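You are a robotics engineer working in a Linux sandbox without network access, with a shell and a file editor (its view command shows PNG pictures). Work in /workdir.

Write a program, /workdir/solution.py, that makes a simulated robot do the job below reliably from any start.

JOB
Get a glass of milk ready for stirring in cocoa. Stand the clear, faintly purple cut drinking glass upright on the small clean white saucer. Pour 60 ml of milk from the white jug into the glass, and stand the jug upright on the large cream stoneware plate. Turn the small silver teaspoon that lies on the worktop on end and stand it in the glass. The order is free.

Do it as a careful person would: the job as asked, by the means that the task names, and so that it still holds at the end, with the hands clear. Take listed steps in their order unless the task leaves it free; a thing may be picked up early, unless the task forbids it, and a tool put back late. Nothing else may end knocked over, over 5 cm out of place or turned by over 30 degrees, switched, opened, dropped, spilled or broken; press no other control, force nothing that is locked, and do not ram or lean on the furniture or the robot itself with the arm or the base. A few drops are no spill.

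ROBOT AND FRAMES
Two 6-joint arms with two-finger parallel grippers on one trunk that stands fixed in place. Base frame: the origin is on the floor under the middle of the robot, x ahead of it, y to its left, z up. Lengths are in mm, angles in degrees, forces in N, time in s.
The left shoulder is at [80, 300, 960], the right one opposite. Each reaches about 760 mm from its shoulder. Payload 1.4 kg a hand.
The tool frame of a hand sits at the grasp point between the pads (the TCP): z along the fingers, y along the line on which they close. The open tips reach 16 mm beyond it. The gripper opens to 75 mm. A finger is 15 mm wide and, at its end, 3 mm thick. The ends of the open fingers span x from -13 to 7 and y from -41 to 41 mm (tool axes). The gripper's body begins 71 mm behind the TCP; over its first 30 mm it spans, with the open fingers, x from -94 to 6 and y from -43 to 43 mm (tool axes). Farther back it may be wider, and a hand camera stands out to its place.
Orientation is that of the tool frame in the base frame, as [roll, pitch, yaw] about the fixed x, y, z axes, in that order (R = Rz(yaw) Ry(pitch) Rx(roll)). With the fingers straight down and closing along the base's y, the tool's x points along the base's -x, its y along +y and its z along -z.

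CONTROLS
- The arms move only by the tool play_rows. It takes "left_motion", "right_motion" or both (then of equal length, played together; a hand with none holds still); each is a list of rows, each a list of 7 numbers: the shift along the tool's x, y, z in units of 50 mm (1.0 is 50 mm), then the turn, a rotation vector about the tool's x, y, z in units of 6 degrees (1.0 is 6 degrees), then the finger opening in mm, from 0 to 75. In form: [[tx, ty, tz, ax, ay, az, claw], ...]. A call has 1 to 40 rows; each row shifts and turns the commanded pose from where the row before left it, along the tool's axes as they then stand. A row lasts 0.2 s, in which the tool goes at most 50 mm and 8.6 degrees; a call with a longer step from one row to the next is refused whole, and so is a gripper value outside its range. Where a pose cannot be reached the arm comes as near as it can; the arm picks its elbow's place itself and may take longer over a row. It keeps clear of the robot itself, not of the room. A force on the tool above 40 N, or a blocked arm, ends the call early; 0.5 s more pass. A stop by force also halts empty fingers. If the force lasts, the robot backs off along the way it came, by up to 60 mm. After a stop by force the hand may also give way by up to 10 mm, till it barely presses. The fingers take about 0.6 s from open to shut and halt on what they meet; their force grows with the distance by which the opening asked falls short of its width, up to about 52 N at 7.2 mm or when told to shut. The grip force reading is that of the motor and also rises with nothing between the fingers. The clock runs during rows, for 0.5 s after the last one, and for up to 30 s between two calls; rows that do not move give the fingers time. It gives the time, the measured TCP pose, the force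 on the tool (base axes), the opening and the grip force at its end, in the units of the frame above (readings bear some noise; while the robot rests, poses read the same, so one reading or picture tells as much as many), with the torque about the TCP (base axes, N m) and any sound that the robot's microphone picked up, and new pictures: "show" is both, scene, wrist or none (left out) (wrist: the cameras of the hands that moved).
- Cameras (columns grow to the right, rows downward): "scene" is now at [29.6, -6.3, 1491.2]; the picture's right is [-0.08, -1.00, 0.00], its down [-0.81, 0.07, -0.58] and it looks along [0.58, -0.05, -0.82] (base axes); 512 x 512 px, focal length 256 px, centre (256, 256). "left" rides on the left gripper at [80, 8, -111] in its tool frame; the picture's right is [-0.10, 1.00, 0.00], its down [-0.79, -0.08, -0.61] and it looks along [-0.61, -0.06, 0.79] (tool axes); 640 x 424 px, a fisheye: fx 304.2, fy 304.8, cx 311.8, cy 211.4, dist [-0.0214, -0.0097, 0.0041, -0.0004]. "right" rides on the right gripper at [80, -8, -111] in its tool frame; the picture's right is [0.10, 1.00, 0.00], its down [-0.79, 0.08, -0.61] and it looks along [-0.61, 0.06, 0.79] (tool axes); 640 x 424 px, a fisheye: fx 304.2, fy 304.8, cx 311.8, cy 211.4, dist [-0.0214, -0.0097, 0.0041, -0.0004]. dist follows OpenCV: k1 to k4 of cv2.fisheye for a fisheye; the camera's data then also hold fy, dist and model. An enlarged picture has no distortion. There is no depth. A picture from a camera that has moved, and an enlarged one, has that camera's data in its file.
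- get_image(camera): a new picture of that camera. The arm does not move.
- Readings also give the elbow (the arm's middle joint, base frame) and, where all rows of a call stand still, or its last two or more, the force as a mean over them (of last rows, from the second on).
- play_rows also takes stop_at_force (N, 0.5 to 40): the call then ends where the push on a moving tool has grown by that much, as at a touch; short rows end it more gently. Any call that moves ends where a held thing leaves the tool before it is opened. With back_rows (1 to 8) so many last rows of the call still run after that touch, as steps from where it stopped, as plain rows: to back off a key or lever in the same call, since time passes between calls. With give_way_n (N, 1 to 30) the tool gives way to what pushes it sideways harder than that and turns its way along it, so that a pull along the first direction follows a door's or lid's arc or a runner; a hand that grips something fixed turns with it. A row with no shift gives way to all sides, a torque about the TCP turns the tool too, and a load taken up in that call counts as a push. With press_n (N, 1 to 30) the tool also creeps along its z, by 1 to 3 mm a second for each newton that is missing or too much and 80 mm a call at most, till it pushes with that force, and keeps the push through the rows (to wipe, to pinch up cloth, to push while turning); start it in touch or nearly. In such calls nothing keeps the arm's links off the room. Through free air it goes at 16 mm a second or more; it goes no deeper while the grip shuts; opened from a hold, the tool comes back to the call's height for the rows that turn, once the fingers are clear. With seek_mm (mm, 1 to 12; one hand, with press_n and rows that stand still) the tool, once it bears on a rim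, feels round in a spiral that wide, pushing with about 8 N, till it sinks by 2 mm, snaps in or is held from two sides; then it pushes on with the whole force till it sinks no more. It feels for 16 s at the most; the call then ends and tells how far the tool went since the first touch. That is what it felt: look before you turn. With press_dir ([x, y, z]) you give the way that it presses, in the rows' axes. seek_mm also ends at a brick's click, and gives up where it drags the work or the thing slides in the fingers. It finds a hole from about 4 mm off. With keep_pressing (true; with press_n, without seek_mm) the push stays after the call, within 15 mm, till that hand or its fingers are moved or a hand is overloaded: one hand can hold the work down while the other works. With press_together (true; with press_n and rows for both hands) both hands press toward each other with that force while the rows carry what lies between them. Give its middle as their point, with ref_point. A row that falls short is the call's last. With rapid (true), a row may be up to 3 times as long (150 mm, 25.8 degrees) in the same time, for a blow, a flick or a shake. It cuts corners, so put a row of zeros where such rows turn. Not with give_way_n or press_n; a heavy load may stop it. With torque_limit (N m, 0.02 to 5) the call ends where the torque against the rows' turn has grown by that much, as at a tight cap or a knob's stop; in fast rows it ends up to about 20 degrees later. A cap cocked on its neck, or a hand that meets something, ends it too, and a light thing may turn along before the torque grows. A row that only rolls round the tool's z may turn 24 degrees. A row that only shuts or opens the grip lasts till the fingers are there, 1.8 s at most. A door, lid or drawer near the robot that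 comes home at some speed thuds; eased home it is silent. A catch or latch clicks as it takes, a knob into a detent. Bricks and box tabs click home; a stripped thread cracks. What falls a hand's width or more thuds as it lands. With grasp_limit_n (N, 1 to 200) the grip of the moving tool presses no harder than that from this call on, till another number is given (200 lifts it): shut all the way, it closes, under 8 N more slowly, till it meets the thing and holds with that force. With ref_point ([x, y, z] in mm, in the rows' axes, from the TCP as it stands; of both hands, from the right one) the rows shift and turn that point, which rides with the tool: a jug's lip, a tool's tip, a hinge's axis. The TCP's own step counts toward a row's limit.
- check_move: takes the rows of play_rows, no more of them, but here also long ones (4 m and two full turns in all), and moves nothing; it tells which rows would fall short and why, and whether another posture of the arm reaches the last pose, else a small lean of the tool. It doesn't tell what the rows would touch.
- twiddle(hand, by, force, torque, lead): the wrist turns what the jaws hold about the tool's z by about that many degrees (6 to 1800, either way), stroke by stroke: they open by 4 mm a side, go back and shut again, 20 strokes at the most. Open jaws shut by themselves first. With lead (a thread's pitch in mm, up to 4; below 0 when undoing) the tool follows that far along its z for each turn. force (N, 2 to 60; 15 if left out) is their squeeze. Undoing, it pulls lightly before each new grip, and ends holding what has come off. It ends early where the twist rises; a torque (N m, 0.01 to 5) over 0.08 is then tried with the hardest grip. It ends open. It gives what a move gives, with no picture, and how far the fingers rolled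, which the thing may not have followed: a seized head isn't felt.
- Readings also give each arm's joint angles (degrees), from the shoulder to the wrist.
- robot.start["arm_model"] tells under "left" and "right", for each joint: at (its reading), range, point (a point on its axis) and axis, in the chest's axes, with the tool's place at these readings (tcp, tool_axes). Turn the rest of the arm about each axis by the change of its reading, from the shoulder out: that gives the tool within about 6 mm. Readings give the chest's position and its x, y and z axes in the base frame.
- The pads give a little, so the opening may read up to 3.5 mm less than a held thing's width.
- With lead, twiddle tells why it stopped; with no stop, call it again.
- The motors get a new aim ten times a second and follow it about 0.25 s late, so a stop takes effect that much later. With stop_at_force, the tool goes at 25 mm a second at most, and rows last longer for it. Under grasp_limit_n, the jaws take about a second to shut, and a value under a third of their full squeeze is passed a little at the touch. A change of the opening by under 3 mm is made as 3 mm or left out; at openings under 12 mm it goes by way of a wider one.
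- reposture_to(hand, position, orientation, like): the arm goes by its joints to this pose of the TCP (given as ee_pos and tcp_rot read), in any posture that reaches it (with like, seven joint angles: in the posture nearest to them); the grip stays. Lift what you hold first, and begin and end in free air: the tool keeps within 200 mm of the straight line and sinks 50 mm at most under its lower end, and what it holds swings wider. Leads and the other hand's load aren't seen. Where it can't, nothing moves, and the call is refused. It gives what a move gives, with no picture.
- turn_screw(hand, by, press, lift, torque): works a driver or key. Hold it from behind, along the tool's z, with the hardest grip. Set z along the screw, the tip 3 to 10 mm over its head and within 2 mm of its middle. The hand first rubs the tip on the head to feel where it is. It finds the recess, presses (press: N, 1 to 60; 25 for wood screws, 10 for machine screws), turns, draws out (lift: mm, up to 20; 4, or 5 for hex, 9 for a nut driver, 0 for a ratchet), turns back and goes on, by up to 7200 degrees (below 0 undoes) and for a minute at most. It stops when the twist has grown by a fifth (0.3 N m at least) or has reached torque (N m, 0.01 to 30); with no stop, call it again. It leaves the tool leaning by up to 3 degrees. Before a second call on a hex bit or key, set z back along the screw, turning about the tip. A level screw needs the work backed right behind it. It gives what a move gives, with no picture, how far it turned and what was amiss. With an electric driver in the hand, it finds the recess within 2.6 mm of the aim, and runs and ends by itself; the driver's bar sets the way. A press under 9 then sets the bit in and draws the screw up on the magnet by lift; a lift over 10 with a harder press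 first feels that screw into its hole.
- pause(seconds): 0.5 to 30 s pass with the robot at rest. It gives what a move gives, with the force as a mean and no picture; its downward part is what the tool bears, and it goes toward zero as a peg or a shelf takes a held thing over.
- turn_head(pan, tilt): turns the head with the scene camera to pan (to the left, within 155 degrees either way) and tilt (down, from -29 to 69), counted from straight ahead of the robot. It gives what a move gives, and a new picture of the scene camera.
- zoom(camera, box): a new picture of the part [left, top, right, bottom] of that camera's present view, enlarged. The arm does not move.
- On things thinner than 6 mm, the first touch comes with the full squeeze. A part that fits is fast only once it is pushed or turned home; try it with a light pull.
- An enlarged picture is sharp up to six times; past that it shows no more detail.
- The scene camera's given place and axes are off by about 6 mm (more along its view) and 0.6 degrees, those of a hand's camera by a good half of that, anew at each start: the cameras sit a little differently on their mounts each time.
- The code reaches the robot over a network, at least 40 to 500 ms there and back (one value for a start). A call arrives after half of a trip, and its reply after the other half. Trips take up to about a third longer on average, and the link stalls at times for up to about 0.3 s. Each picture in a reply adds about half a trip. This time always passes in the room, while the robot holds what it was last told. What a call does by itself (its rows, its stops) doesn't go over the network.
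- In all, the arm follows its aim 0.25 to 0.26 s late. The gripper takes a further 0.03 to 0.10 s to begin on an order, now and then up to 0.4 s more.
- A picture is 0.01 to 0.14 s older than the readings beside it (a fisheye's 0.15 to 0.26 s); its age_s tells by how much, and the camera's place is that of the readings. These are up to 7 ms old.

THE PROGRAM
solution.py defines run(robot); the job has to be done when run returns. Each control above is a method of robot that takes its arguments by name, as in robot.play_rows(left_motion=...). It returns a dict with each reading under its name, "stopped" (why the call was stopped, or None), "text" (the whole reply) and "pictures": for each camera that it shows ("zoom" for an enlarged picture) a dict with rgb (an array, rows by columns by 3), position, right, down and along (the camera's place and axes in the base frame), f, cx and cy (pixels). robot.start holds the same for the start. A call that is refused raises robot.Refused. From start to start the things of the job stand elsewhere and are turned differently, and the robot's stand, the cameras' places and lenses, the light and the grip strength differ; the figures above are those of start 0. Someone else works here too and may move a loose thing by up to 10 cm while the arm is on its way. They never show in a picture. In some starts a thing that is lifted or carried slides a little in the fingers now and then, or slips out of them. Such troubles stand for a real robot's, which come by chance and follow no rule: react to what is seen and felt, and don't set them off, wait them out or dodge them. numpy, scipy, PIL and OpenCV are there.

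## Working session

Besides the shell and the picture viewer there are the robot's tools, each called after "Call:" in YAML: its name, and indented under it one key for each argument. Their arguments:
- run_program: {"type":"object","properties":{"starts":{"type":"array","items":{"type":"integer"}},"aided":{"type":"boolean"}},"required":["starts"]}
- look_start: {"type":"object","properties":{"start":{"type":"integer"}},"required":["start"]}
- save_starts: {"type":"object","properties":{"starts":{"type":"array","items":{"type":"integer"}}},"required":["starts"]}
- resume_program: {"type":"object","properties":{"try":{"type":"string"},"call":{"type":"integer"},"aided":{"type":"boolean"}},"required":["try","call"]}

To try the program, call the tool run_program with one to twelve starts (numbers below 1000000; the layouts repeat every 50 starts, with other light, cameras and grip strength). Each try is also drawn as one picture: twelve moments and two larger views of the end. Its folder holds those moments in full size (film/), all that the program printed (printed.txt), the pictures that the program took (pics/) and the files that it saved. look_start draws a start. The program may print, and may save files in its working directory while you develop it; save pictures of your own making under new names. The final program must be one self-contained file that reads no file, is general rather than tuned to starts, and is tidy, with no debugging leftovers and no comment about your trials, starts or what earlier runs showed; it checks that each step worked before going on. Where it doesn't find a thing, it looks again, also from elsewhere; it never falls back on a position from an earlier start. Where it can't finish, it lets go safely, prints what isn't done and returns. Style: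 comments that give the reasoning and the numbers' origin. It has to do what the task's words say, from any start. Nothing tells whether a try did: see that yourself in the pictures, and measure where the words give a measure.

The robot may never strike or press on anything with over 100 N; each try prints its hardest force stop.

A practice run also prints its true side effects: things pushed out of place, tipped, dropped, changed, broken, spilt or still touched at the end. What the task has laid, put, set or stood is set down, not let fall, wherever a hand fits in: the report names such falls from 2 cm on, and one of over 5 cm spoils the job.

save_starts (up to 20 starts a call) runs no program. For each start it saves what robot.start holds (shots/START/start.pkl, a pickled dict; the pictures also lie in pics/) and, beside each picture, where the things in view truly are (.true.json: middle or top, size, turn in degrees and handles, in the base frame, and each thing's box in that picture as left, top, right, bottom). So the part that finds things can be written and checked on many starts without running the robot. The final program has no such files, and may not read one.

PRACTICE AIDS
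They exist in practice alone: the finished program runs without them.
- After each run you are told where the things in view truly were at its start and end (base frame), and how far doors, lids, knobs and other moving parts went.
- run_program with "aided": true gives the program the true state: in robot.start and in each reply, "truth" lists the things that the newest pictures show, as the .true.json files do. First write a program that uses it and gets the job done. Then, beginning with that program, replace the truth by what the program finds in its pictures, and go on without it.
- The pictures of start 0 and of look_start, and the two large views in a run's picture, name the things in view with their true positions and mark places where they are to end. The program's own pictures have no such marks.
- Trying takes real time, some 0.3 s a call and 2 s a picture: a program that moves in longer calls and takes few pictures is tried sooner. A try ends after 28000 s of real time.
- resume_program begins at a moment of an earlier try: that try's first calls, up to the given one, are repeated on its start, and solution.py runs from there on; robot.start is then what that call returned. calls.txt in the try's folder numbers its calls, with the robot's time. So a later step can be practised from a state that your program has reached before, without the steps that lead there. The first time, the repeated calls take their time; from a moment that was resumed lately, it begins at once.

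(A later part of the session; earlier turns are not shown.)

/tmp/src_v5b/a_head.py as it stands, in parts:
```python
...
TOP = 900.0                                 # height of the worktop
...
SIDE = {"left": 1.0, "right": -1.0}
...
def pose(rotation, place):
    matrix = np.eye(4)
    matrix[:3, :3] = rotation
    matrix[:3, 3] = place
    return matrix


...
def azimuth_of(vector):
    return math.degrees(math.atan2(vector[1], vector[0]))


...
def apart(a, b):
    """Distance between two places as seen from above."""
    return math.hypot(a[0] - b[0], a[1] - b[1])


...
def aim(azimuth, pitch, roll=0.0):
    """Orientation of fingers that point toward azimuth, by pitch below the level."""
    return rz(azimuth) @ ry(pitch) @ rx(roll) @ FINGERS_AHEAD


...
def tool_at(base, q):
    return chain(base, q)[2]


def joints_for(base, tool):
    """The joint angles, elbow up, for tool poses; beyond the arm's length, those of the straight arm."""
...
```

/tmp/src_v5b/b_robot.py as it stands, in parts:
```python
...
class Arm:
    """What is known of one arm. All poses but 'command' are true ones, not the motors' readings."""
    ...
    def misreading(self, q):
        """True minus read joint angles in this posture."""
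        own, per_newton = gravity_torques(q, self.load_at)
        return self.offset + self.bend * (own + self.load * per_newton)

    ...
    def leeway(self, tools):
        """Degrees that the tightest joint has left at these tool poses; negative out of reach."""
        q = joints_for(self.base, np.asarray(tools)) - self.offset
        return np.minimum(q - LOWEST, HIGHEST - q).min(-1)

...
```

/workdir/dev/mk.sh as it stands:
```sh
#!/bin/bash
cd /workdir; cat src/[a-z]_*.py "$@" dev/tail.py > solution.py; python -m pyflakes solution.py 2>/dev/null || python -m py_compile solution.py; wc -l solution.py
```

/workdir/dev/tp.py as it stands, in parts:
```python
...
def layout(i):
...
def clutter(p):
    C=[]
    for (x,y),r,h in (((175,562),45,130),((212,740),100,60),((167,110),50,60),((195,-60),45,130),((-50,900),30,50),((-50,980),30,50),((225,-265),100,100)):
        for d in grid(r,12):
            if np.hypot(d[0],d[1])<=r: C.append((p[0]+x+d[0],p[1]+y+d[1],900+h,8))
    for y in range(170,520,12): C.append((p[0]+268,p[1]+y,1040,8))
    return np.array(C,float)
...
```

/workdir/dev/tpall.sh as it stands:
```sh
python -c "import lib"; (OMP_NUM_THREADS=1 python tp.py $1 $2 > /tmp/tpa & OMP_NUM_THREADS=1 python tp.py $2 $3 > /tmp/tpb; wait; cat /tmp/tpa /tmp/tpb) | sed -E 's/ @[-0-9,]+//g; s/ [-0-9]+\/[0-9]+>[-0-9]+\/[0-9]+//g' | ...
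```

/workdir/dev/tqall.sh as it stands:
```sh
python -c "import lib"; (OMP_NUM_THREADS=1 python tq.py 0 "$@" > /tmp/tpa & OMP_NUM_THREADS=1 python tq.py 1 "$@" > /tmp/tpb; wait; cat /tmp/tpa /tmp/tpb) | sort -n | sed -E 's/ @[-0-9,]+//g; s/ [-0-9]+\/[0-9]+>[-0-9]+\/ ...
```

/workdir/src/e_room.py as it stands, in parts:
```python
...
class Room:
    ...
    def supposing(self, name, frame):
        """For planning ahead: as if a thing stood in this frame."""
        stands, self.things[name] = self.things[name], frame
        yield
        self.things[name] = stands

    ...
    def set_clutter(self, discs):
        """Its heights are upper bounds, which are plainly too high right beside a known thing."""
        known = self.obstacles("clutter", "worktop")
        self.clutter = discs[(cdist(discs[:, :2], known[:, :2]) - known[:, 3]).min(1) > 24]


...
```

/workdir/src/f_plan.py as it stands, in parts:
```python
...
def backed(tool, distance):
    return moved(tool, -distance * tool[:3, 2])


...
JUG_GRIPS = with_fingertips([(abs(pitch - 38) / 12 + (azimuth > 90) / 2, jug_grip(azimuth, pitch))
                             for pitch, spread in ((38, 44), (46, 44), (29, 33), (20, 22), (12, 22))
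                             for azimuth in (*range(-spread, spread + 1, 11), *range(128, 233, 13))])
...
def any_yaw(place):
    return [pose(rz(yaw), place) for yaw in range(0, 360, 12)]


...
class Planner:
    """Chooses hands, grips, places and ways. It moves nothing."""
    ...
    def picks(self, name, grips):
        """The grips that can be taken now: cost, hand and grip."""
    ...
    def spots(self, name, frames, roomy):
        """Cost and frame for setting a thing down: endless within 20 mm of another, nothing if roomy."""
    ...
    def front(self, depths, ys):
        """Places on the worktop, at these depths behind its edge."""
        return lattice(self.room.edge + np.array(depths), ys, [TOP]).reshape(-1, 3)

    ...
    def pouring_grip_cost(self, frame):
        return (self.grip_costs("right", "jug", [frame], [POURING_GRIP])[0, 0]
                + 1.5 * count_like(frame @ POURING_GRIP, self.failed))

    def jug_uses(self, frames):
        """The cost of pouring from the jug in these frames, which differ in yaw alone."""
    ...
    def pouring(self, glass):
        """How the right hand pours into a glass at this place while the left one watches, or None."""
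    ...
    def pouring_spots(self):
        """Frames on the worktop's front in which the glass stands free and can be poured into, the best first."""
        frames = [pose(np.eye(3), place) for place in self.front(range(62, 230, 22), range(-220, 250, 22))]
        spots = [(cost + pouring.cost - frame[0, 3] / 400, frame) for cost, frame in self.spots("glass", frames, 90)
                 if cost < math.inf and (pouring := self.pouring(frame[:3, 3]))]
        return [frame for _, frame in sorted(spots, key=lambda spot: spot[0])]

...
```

```bash
cd /workdir/dev; time bash tpall.sh 0 20 40
```

```text
0  jR[3.7] gL[8.3] POUR[1.7 g0.0 w-35] sL[6.7] sL[1.2]t0 gR[3.0] OK 10s
1  gL[3.6] POUR[2.0 g3.0 w-25] sL[1.1]t0 gL[3.0] OK 1s
2  FAIL there is no room for pouring
3  jL[5.7] gL[2.1] POUR[0.8 g0.0 w-65] sL[8.0] sL[1.4]t12 gL[4.9] OK 15s
4  jR[4.3] gL[3.5] POUR[0.8 g0.0 w-65] sL[5.3] sL[0.8]t0 gL[3.1] OK 10s
5  jL[4.5] gL[3.6] POUR[0.9 g0.0 w-65] sL[0.7]t0 gL[3.1] OK 6s
6  jL[10.1] gL[3.4] POUR[0.8 g0.0 w-65] sL[6.2] sL[1.1]t12 gL[3.0] OK 8s
7  jR[5.0] gL[3.8] POUR[1.1 g0.0 w-65] sL[9.5] sL[2.5]t22 gL[3.0] OK 5s
8  jR[13.6] jR[8.1]P gL[3.5] POUR[1.3 g0.0 w-65] sL[8.8] sL[2.0]t22 gR[5.0] OK 7s
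9  jL[12.1] jR[6.5]P gL[3.7] POUR[1.3 g0.0 w-65] sL[5.9] sL[0.8]t0 gL[3.0] OK 10s
10  jR[6.0]P gL[3.6] POUR[1.6 g0.0 w-14] sL[7.7] sL[1.4]t12 gL[3.7] OK 7s
11  jR[6.0] gR[4.1] POUR[1.7 g0.0 w-35] sL[6.4] sL[1.2]t0 gR[3.0] OK 7s
12  gL[3.6] POUR[0.9 g3.0 w-65] sL[1.1]t0 gL[3.1] OK 1s
13  gL[3.1] POUR[0.8 g2.9 w-65] sL[5.2] sL[1.2]t12 gL[3.1] OK 4s
14  jR[3.7] gL[3.0] POUR[0.8 g0.0 w-65] sL[11.7] sL[3.0]t12 gL[3.1] OK 13s
15  jL[5.2] gL[2.5] POUR[0.8 g0.0 w-65] sL[2.4]t0 gL[3.0] OK 8s
16  jR[5.9]P gL[3.7] POUR[0.8 g0.0 w-65] sL[0.9]t0 gL[3.0] OK 4s
17  jR[8.9] gL[4.0] POUR[1.4 g0.0 w-65] sL[11.8] sL[2.3]t0 gL[3.1] OK 10s
18  jR[8.4]P gL[4.0] POUR[1.0 g0.0 w-65] sL[6.6]t12 gL[3.0] OK 5s
19  jR[8.2]P gL[3.9] POUR[1.6 g0.0 w-45] sL[12.4] sL[3.5]t22 gL[3.0] OK 6s
20  gL[3.2] POUR[0.9 g0.0 w-65] sL[6.4] sL[0.7]t0 gR[3.1] OK 10s
21  jL[4.3] gL[2.3] POUR[0.8 g0.0 w-55] sL[5.7]t0 gL[3.1] OK 6s
22  jR[7.8]P gL[3.0] POUR[0.8 g0.0 w-55] sL[0.8]t0 gL[3.1] OK 5s
23  gL[2.2] POUR[0.8 g0.0 w-55] sL[7.0] sL[1.9]t22 gL[3.1] OK 7s
24  jR[6.7]P gR[5.2] POUR[1.4 g0.0 w-25] sL[10.4] sR[2.1]t32 gR[3.1] OK 7s
25  jR[3.6] gL[2.3] POUR[0.8 g0.0 w-55] sL[8.3] sL[2.0]t22 gL[3.0] OK 8s
26  jL[6.7] gL[3.5] POUR[0.8 g1.0 w-65] sL[0.7]t0 gL[3.0] OK 5s
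27  jL[5.1] gL[3.3] POUR[0.8 g0.0 w-65] sL[6.7] sL[1.4]t12 gL[3.0] OK 9s
28  jR[4.3] gL[3.6] POUR[1.7 g0.0 w-35] sL[3.9]t0 gL[3.0] OK 3s
29  jL[11.2] jR[6.0]P gL[3.9] POUR[1.3 g0.0 w-65] sL[0.9]t0 gL[3.0] OK 6s
30  jR[3.9] gL[2.7] POUR[0.8 g0.0 w-65] sL[2.1]t32 gL[3.0] OK 4s
31  jL[5.5] gL[2.4] POUR[0.8 g0.0 w-65] sL[6.5] sL[1.4]t12 gL[3.0] OK 9s
32  jR[13.5] jR[8.2]P gL[4.6] POUR[1.6 g0.0 w-45] sL[12.9] sL[2.8]t12 gL[3.4] OK 8s
33  jR[4.1] gL[2.5] POUR[0.9 g0.0 w-65] sL[0.8]t0 gL[3.0] OK 6s
34  jR[6.2]P gL[2.6] POUR[1.3 g0.0 w-65] sL[4.4]t0 gL[4.7] OK 6s
35  gL[3.5] POUR[1.2 g3.0 w-55] sL[8.0] sL[0.8]t0 gL[3.1] OK 8s
36  gL[2.7] POUR[2.2 g0.0 w-14] sL[5.4] sL[1.0]t0 gL[3.1] OK 8s
37  jR[6.0]P gL[3.2] POUR[0.9 g0.0 w-65] sL[2.4]t32 gL[3.1] OK 3s
38  jL[4.7] gL[3.9] POUR[1.3 g0.0 w-65] sL[0.6]t0 gL[3.0] OK 5s
39  jL[11.5] jR[5.0] gL[3.1] POUR[1.3 g0.0 w-65] sL[5.7] sL[1.5]t12 gL[3.8] OK 15s
real	2m22.388s
user	4m40.227s
sys	0m0.308s
```

```bash
cd /workdir/dev; cat tp.py; cat tq.py
```

```text
# offline planning test on the known layouts
from lib import *
import json,os
def layout(i):
    t={x['name']:x for x in json.load(open(f'/workdir/shots/{i}/pics/000_scene.true.json'))['things']}
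    s=pickle.load(open(f'/workdir/shots/{i}/start.pkl','rb')); T={}
    for k,n in dict(glass='drinking glass',saucer='saucer',jug='milk jug',plate='large stoneware plate',spoon='teaspoon').items():
        c=np.array(t[n]['centre'][:2]+[900.]); y=t[n]['yaw'] if k in('jug','spoon') else 0
        if k=='jug': c=c-20*level(y); y=wrap(y+180)
        if k=='spoon': c=c+49*level(y)
        T[k]=pose(rz(y),c)
    return s,T
def clutter(p):
    C=[]
    for (x,y),r,h in (((175,562),45,130),((212,740),100,60),((167,110),50,60),((195,-60),45,130),((-50,900),30,50),((-50,980),30,50),((225,-265),100,100)):
        for d in grid(r,12):
            if np.hypot(d[0],d[1])<=r: C.append((p[0]+x+d[0],p[1]+y+d[1],900+h,8))
    for y in range(170,520,12): C.append((p[0]+268,p[1]+y,1040,8))
    return np.array(C,float)
def desc(m,R):
    F=R.things[m.name];b=np.array([60,300*SIDE[m.hand],0]);t0=F@m.grip;t1=m.target@m.grip
    f=lambda t:'%d/%d'%(wrap(azimuth_of(t[:3,2])-azimuth_of(t[:3,3]-b)),np.degrees(np.arcsin(-t[2,2])))
    return '%s%s[%.1f %s>%s @%d,%d]'%(m.name[0],m.hand[0].upper(),m.cost,f(t0),f(t1),*m.target[:2,3])
def sim(i,rng=None):
    s,T=layout(i);R=Room();R.things=T;R.edge=T['plate'][0,3]-150+4;C=clutter(T['plate'][:3,3])
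    if rng is not None:
        for _ in range(100):
            n=rng.choice(list(T)); old=T[n]; T[n]=moved(old,rng.uniform(50,100)*level(rng.uniform(0,360)))@pose(rz(rng.uniform(-30,30)*(n in('jug','spoon'))),0)
            R.clutter=C; e=R.edge; R.edge-=20+20*(n=='plate')
            ok=Planner({},R).spots(n,[T[n]],50)[0][0]<9; R.edge=e
            if ok: break
            T[n]=old
        o='%s>%d,%d '%(n,*T[n][:2,3])
    else: o=''
    R.set_clutter(C)
    P=Planner({h:Arm(h,s) for h in SIDE},R);poured=False;t=time.time()
    for a in P.arms.values():
        g=np.random.default_rng(i);a.offset=g.normal(0,1,6)*[.3,.3,.3,3,2.5,3];t0=pose(aim(0,90),[420,a.read_base[1],TOP]);q=joints_for(a.read_base,t0);a.base=t0[:3,3]-tool_at(np.zeros(3),q+a.misreading(q))[:3,3]
    J=Job.__new__(Job); J.plan=P; J.room=R; J.milk=0; J.dry_pours=0; out=[o]
    def mv(m,*a):
        out.append(desc(m,R)+('P' if m.name=='jug' and m.target[2,3]>TOP else '')); R.things[m.name]=m.target if m.name!='glass' else pose(np.eye(3),m.target[:3,3])
    def sp(m): out.append(desc(m,R)+'t%.0f'%(90-np.degrees(np.arcsin(-m.grip[2,2])))); R.spoon_in_glass=True; del R.things['spoon']
    def po(p,m):
        out.append('POUR[%.1f g%.1f w%d]'%(p.cost,P.pouring_grip_cost(R.things['jug']),azimuth_of(p.watch[:3,2]))); J.milk=60; R.things['jug']=m.target; J.held=m; R.things['jug']=J.onto_dish().target
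    J.shift=J.put_on=mv; J.stand_spoon=sp; J.pour=po
    for step in range(10):
        if not J.undone(): return ' '.join(out)+' OK %.0fs'%(time.time()-t)
        try: J.step()
        except Trouble as e: return ' '.join(out)+' FAIL '+str(e)
    return ' '.join(out)+' LOOP'
if __name__=='__main__':
    a,b=int(sys.argv[1]),int(sys.argv[2])
    for i in range(a,b): print(i,sim(i%40,np.random.default_rng(i) if i>=40 else None),flush=True)
# planning from logged first surveys (real clutter), with placing noise and other wrist offsets
from lib import *
from tp import desc
import copy
def first(run):
    f='/tmp/st_%s.pkl'%run
    if not os.path.exists(f):
        J=state(run,27); pickle.dump((J.room,J.arms),open(f,'wb'))
    return pickle.load(open(f,'rb'))
def sim(run,seed):
    R,arms=first(run); g=np.random.default_rng([seed,int(run.split('start')[1])]); o=''
    if seed:
        for a in arms.values():
            a.offset=np.clip(g.normal(0,1,6),-2,2)*[.3,.3,.3,3.2,2.2,3];t0=pose(aim(0,90),[420,a.read_base[1],TOP]);q=joints_for(a.read_base,t0);a.base=t0[:3,3]-tool_at(np.zeros(3),q+a.misreading(q))[:3,3]
    P=Planner(arms,R); t=time.time()
    def disturb():
        T=R.things
        for _ in range(100):
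            n=g.choice(list(T)); old=T[n]
            if n=='plate' or R.support(old[:3,3])>TOP and n!='saucer': continue
            T[n]=moved(old,g.uniform(40,100)*level(g.uniform(0,360)))@pose(rz(g.uniform(-20,20)*(n in('jug','spoon'))),0)
            e=R.edge; R.edge-=20; ok=P.spots(n,[T[n]],50)[0][0]<9; R.edge=e
            if ok and T[n][0,3]<e+260: return '%s>%d,%d'%(n,*T[n][:2,3])
            T[n]=old
    J=Job.__new__(Job); J.plan=P; J.room=R; J.milk=0; J.dry_pours=0; out=['%.0f/%.0f'%(arms['left'].offset[3],arms['right'].offset[3])]
    if seed>=100: out.append(disturb())
    def mv(m):
        out.append(desc(m,R)+('P' if m.name=='jug' and m.target[2,3]>TOP else '')); F=moved(m.target,g.normal(0,2.5,3)*[1,1,0])@pose(rz(g.normal(0,3)),0)
        R.things[m.name]=F if m.name!='glass' else pose(np.eye(3),F[:3,3])
    def sp(m): out.append(desc(m,R)+'t%.0f'%(90-np.degrees(np.arcsin(-m.grip[2,2])))); R.spoon_in_glass=True; del R.things['spoon']
    def po(p,m):
        out.append('POUR[%.1f g%.1f]'%(p.cost,P.pouring_grip_cost(R.things['jug']))); J.milk=60; R.things['jug']=m.target; J.held=m; R.things['jug']=J.onto_dish().target
    J.shift=mv; J.stand_spoon=sp; J.pour=po
    for step in range(12):
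        if not J.undone(): return ' '.join(out)+' OK %.0fs'%(time.time()-t)
        try: J.step()
        except Trouble as e: return ' '.join(out)+' FAIL '+str(e)
    return ' '.join(out)+' LOOP'
def runs():
    seen={}
    for d in sorted(glob.glob('../runs/02[3-9]_start*')+glob.glob('../runs/03*_start*')):
        if os.path.exists(d+'/log.pkl'): seen[int(d.split('start')[1])%50]=d.split('/')[-1]
    return [seen[k] for k in sorted(seen)]
if __name__=='__main__':
    jobs=[(r,int(s)) for s in sys.argv[2:] for r in runs()]
    for r,s in jobs[int(sys.argv[1])::2]: print(r[9:],s,sim(r,s),flush=True)
```

```bash
cd /workdir/dev; cat > t53.py <<'EOF'
from tp import *
i=2
s,T=layout(i);R=Room();R.things=T;R.edge=T['plate'][0,3]-150+4;C=clutter(T['plate'][:3,3]);R.set_clutter(C)
print(R.edge,{k:(v[:2,3].round(),round(azimuth_of(v[:3,0]))) for k,v in T.items()})
P=Planner({h:Arm(h,s) for h in SIDE},R)
for a in P.arms.values():
    g=np.random.default_rng(i);a.offset=g.normal(0,1,6)*[.3,.3,.3,3,2.5,3];t0=pose(aim(0,90),[420,a.read_base[1],TOP]);q=joints_for(a.read_base,t0);a.base=t0[:3,3]-tool_at(np.zeros(3),q+a.misreading(q))[:3,3]
print(P.pouring_grip_cost(T['jug']))
with R.supposing('jug',T['plate']):
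    sp=P.pouring_spots(); print(len(sp),[f[:2,3].round() for f in sp[:10]], P.pouring(R.place('glass')))
print(P.picks('jug',JUG_GRIPS)[:3], len(P.picks('jug',JUG_GRIPS)))
ready=sp
with R.supposing('glass',ready[0]):
    for place in P.front(range(70, 280, 35), range(-350, 116, 35)):
        fr=[f for c,f in P.spots('jug',any_yaw(place),50) if c<math.inf]
        if fr:
            u=P.jug_uses(fr); c=min(P.pouring_grip_cost(f) for f in fr)
            print(place[:2].round(),len(fr),'%.1f %.1f'%(u.min(),c),end=' | ')
EOF
python t53.py
```

```text
484.0 {'glass': (array([630., 335.]), 0), 'saucer': (array([568.,  77.]), 0), 'jug': (array([752., -57.]), -2), 'plate': (array([ 630., -330.]), 0), 'spoon': (array([550., 359.]), 83)}
inf
5 [array([ 546., -110.]), array([546., -88.]), array([ 546., -132.]), array([ 568., -132.]), array([546., -66.])] None
[] 0
[624. -35.] 16 inf inf | [ 659. -105.] 19 inf inf | [659. -70.] 25 inf inf | [659. -35.] 23 inf inf | [ 694. -140.] 17 inf inf | [ 694. -105.] 27 inf inf | [694. -70.] 30 inf inf | [694. -35.] 30 inf inf | [694.   0.] 25 inf inf | [694.  35.] 22 inf inf | [694.  70.] 22 inf inf | [694. 105.] 23 inf inf | [ 729. -105.] 25 inf inf | [729. -70.] 30 inf inf | [729. -35.] 30 inf inf | [729.   0.] 30 inf inf | [729.  35.] 30 inf inf | [729.  70.] 29 inf inf | [729. 105.] 30 inf inf | 
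```

```bash
cd /workdir/dev; grep -E "==|TROUBLE|cal|find jug|end" ../runs/025_start2/notes.txt | cut -c1-200 | head -30; cat ../runs/025_start2/printed.txt; cat >> t53.py <<'EOF'
print()
for h in SIDE:
    a=P.arms[h]; print(h,a.offset,a.base)
    lw=[(float(a.leeway(np.array([T['jug']@g,T['jug']@backed(g,110)])).min()),round(azimuth_of((T['jug']@g)[:3,2])),round(np.degrees(np.arcsin(-g[2,2])))) for c,g in JUG_GRIPS]
    print(sorted(lw)[::-1][:6])
EOF
python t53.py | tail -4
```

```text
23 t54 cal (array([-0.2, -0.2, -0.1, -5.9,  0.8, -3.3]), array([ 36.3, 302.2, 966.5])) (array([ 0.2, -0.3, -0.1, -4.1, -1.4,  1.8]), array([  44.1, -299.3,  964.3]))
26 t54 find jug 0.87 [750. -57. 900.] err [-1.7 -0.3  0. ] -9 
26 t54 == put_on jug right 16.5 [ 578. -327.  908.]
40 t86 TROUBLE the move was stopped: stopped in row 5 (right hand): the arm was blocked; the commanded po
40 t86 == recover
55 t104 find jug 0.96 [748. -63. 900.] err [-1.  0.  0.] -9 
55 t104 == put_on jug right 15.2 [ 578. -327.  908.]
85 t146 find jug 0.78 [ 584. -324.  908.] err [-1.2 -0.7  0. ] -1 
85 t146 == shift glass left 4.6 [564. -88. 900.]
112 t191 find jug 0.78 [ 584. -323.  908.] err [-1.2 -0.4  0. ] -1 
112 t191 == pour jug right 0.0 [ 598. -195.  925.]
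142 t237 TROUBLE the jug has slid in the fingers
142 t237 == recover
161 t264 find jug 0.79 [ 583. -324.  908.] err [-0.7 -1.   0. ] -0 
161 t264 == pour jug right 0.0 [ 599. -195.  925.]
189 t309 TROUBLE the jug has slid in the fingers
189 t309 == recover
210 t338 find jug 0.79 [ 586. -326.  908.] err [-2.1 -0.7  0. ] -0 
210 t338 == pour jug right 0.0 [ 598. -195.  925.]
270 t428 TROUBLE the jug has slid in the fingers
270 t428 == recover
289 t455 find jug 0.78 [ 588. -329.  908.] err [-1.1 -0.8  0. ] -0 
289 t455 == put_on glass left 3.3 [569.  77. 906.]
317 t498 find jug 0.78 [ 588. -329.  908.] err [-1.1 -0.8  0. ] -0 
317 t498 == shift spoon left 9.5 [554. 442. 900.]
333 t526 find jug 0.78 [ 588. -329.  908.] err [-1.1 -0.8  0. ] -0 
333 t526 == stand_spoon spoon left 2.5 [573.  80. 938.]
342 t553 TROUBLE the move was stopped: stopped in row 15 (left hand): the held thing left the tool; the com
342 t553 == recover
349 t560 find jug 0.78 [ 588. -329.  908.] err [-1.1 -0.8  0. ] -0 
Trouble: the move was stopped: stopped in row 5 (right hand): the arm was blocked; the commanded pose is now the measured one
Trouble: the jug has slid in the fingers
Trouble: the jug has slid in the fingers
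Trouble: the jug has slid in the fingers
Trouble: the move was stopped: stopped in row 15 (left hand): the held thing left the tool; the commanded pose is now the measured one
Trouble: no next step is within reach
Trouble: the spoon is not where it was seen
Trouble: no next step is within reach
Trouble: no next step is within reach
Trouble: no next step is within reach
Not done: the spoon is not in the glass
left [ 0.06 -0.16 -0.12 -7.32  4.5   3.43] [ 30.22 283.94 965.88]
[(-3.8896877711481874, 31, 46), (-3.8896877711481874, 31, 38), (-3.8896877711481874, 31, 29), (-3.8896877711481874, 20, 46), (-3.8896877711481874, 20, 38), (-3.8896877711481874, 20, 29)]
right [ 0.06 -0.16 -0.12 -7.32  4.5   3.43] [  30.22 -316.06  965.88]
[(-3.8896877711481874, 42, 46), (-3.8896877711481874, 42, 38), (-3.8896877711481874, 31, 46), (-3.8896877711481874, 31, 38), (-3.8896877711481874, 31, 29), (-3.8896877711481874, 20, 46)]
```

```bash
cd /workdir/dev; time bash tqall.sh 0 | grep -v " OK " ; cat /tmp/tpa /tmp/tpb | grep -c " OK "; grep -E "^11 " /tmp/tpa /tmp/tpb; cat > t54.py <<'EOF'
from tp import *
o=[]
for i in range(40):
    s,T=layout(i); d=lambda p:min(apart(p,(60,300)),apart(p,(60,-300)))
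    o.append((round(d(T['jug'][:3,3])),i,T['jug'][:2,3].round().tolist(),round(azimuth_of(T['jug'][:3,0])),'glass',round(d(T['glass'][:3,3])),'saucer',round(d(T['saucer'][:3,3])),'spoon',round(d(T['spoon'][:3,3]))))
for x in sorted(o)[::-1][:8]: print(x)
print([x[3] for x in o]); print(sorted(x[5] for x in o)[-5:],sorted(x[7] for x in o)[-5:],sorted(x[9] for x in o)[-5:])
EOF
python t54.py
```

```text
26
/tmp/tpa:11 0 -1/1 jR[5.8 -32/29>2/29 @629,-35] gR[3.8 -2/35>23/35 @534,-198] POUR[1.9 g0.0] sL[6.7 -29/75>-65/75 @442,151] sL[1.0 107/90>16/0 @544,-203]t0 gR[3.0 -11/35>-32/35 @472,-32] OK 7s
(734, 2, [752.0, -57.0], -2, 'glass', 571, 'saucer', 555, 'spoon', 493)
(645, 11, [691.0, -167.0], -16, 'glass', 549, 'saucer', 492, 'spoon', 427)
(643, 24, [695.0, -200.0], -1, 'glass', 491, 'saucer', 626, 'spoon', 474)
(612, 37, [597.0, -6.0], 6, 'glass', 511, 'saucer', 463, 'spoon', 413)
(606, 32, [640.0, -123.0], -118, 'glass', 579, 'saucer', 582, 'spoon', 450)
(605, 0, [647.0, -156.0], 45, 'glass', 461, 'saucer', 540, 'spoon', 457)
(575, 19, [596.0, -93.0], -55, 'glass', 554, 'saucer', 623, 'spoon', 478)
(569, 7, [574.0, -56.0], 98, 'glass', 613, 'saucer', 597, 'spoon', 468)
[45, 59, -2, -165, 71, 133, -71, 98, -125, -93, -4, -16, 31, 123, -6, 178, 15, -160, 178, -55, 9, 161, -46, 90, -1, 14, -175, 151, -18, -73, -23, 148, -118, -24, -24, 76, 27, 6, 159, -104]
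[549, 554, 571, 579, 613] [655, 659, 661, 677, 728] [478, 492, 493, 507, 557]
real	2m17.769s
user	4m22.023s
sys	0m2.479s
```

```bash
cd /workdir/dev; cat >> t54.py <<'EOF'
print([(x[1],x[7]) for x in sorted(o,key=lambda x:-x[7])[:6]])
EOF
python t54.py | tail -1; bash mk.sh
```

```text
[(8, 728), (3, 677), (10, 661), (34, 659), (35, 655), (39, 645)]
2028 solution.py
```

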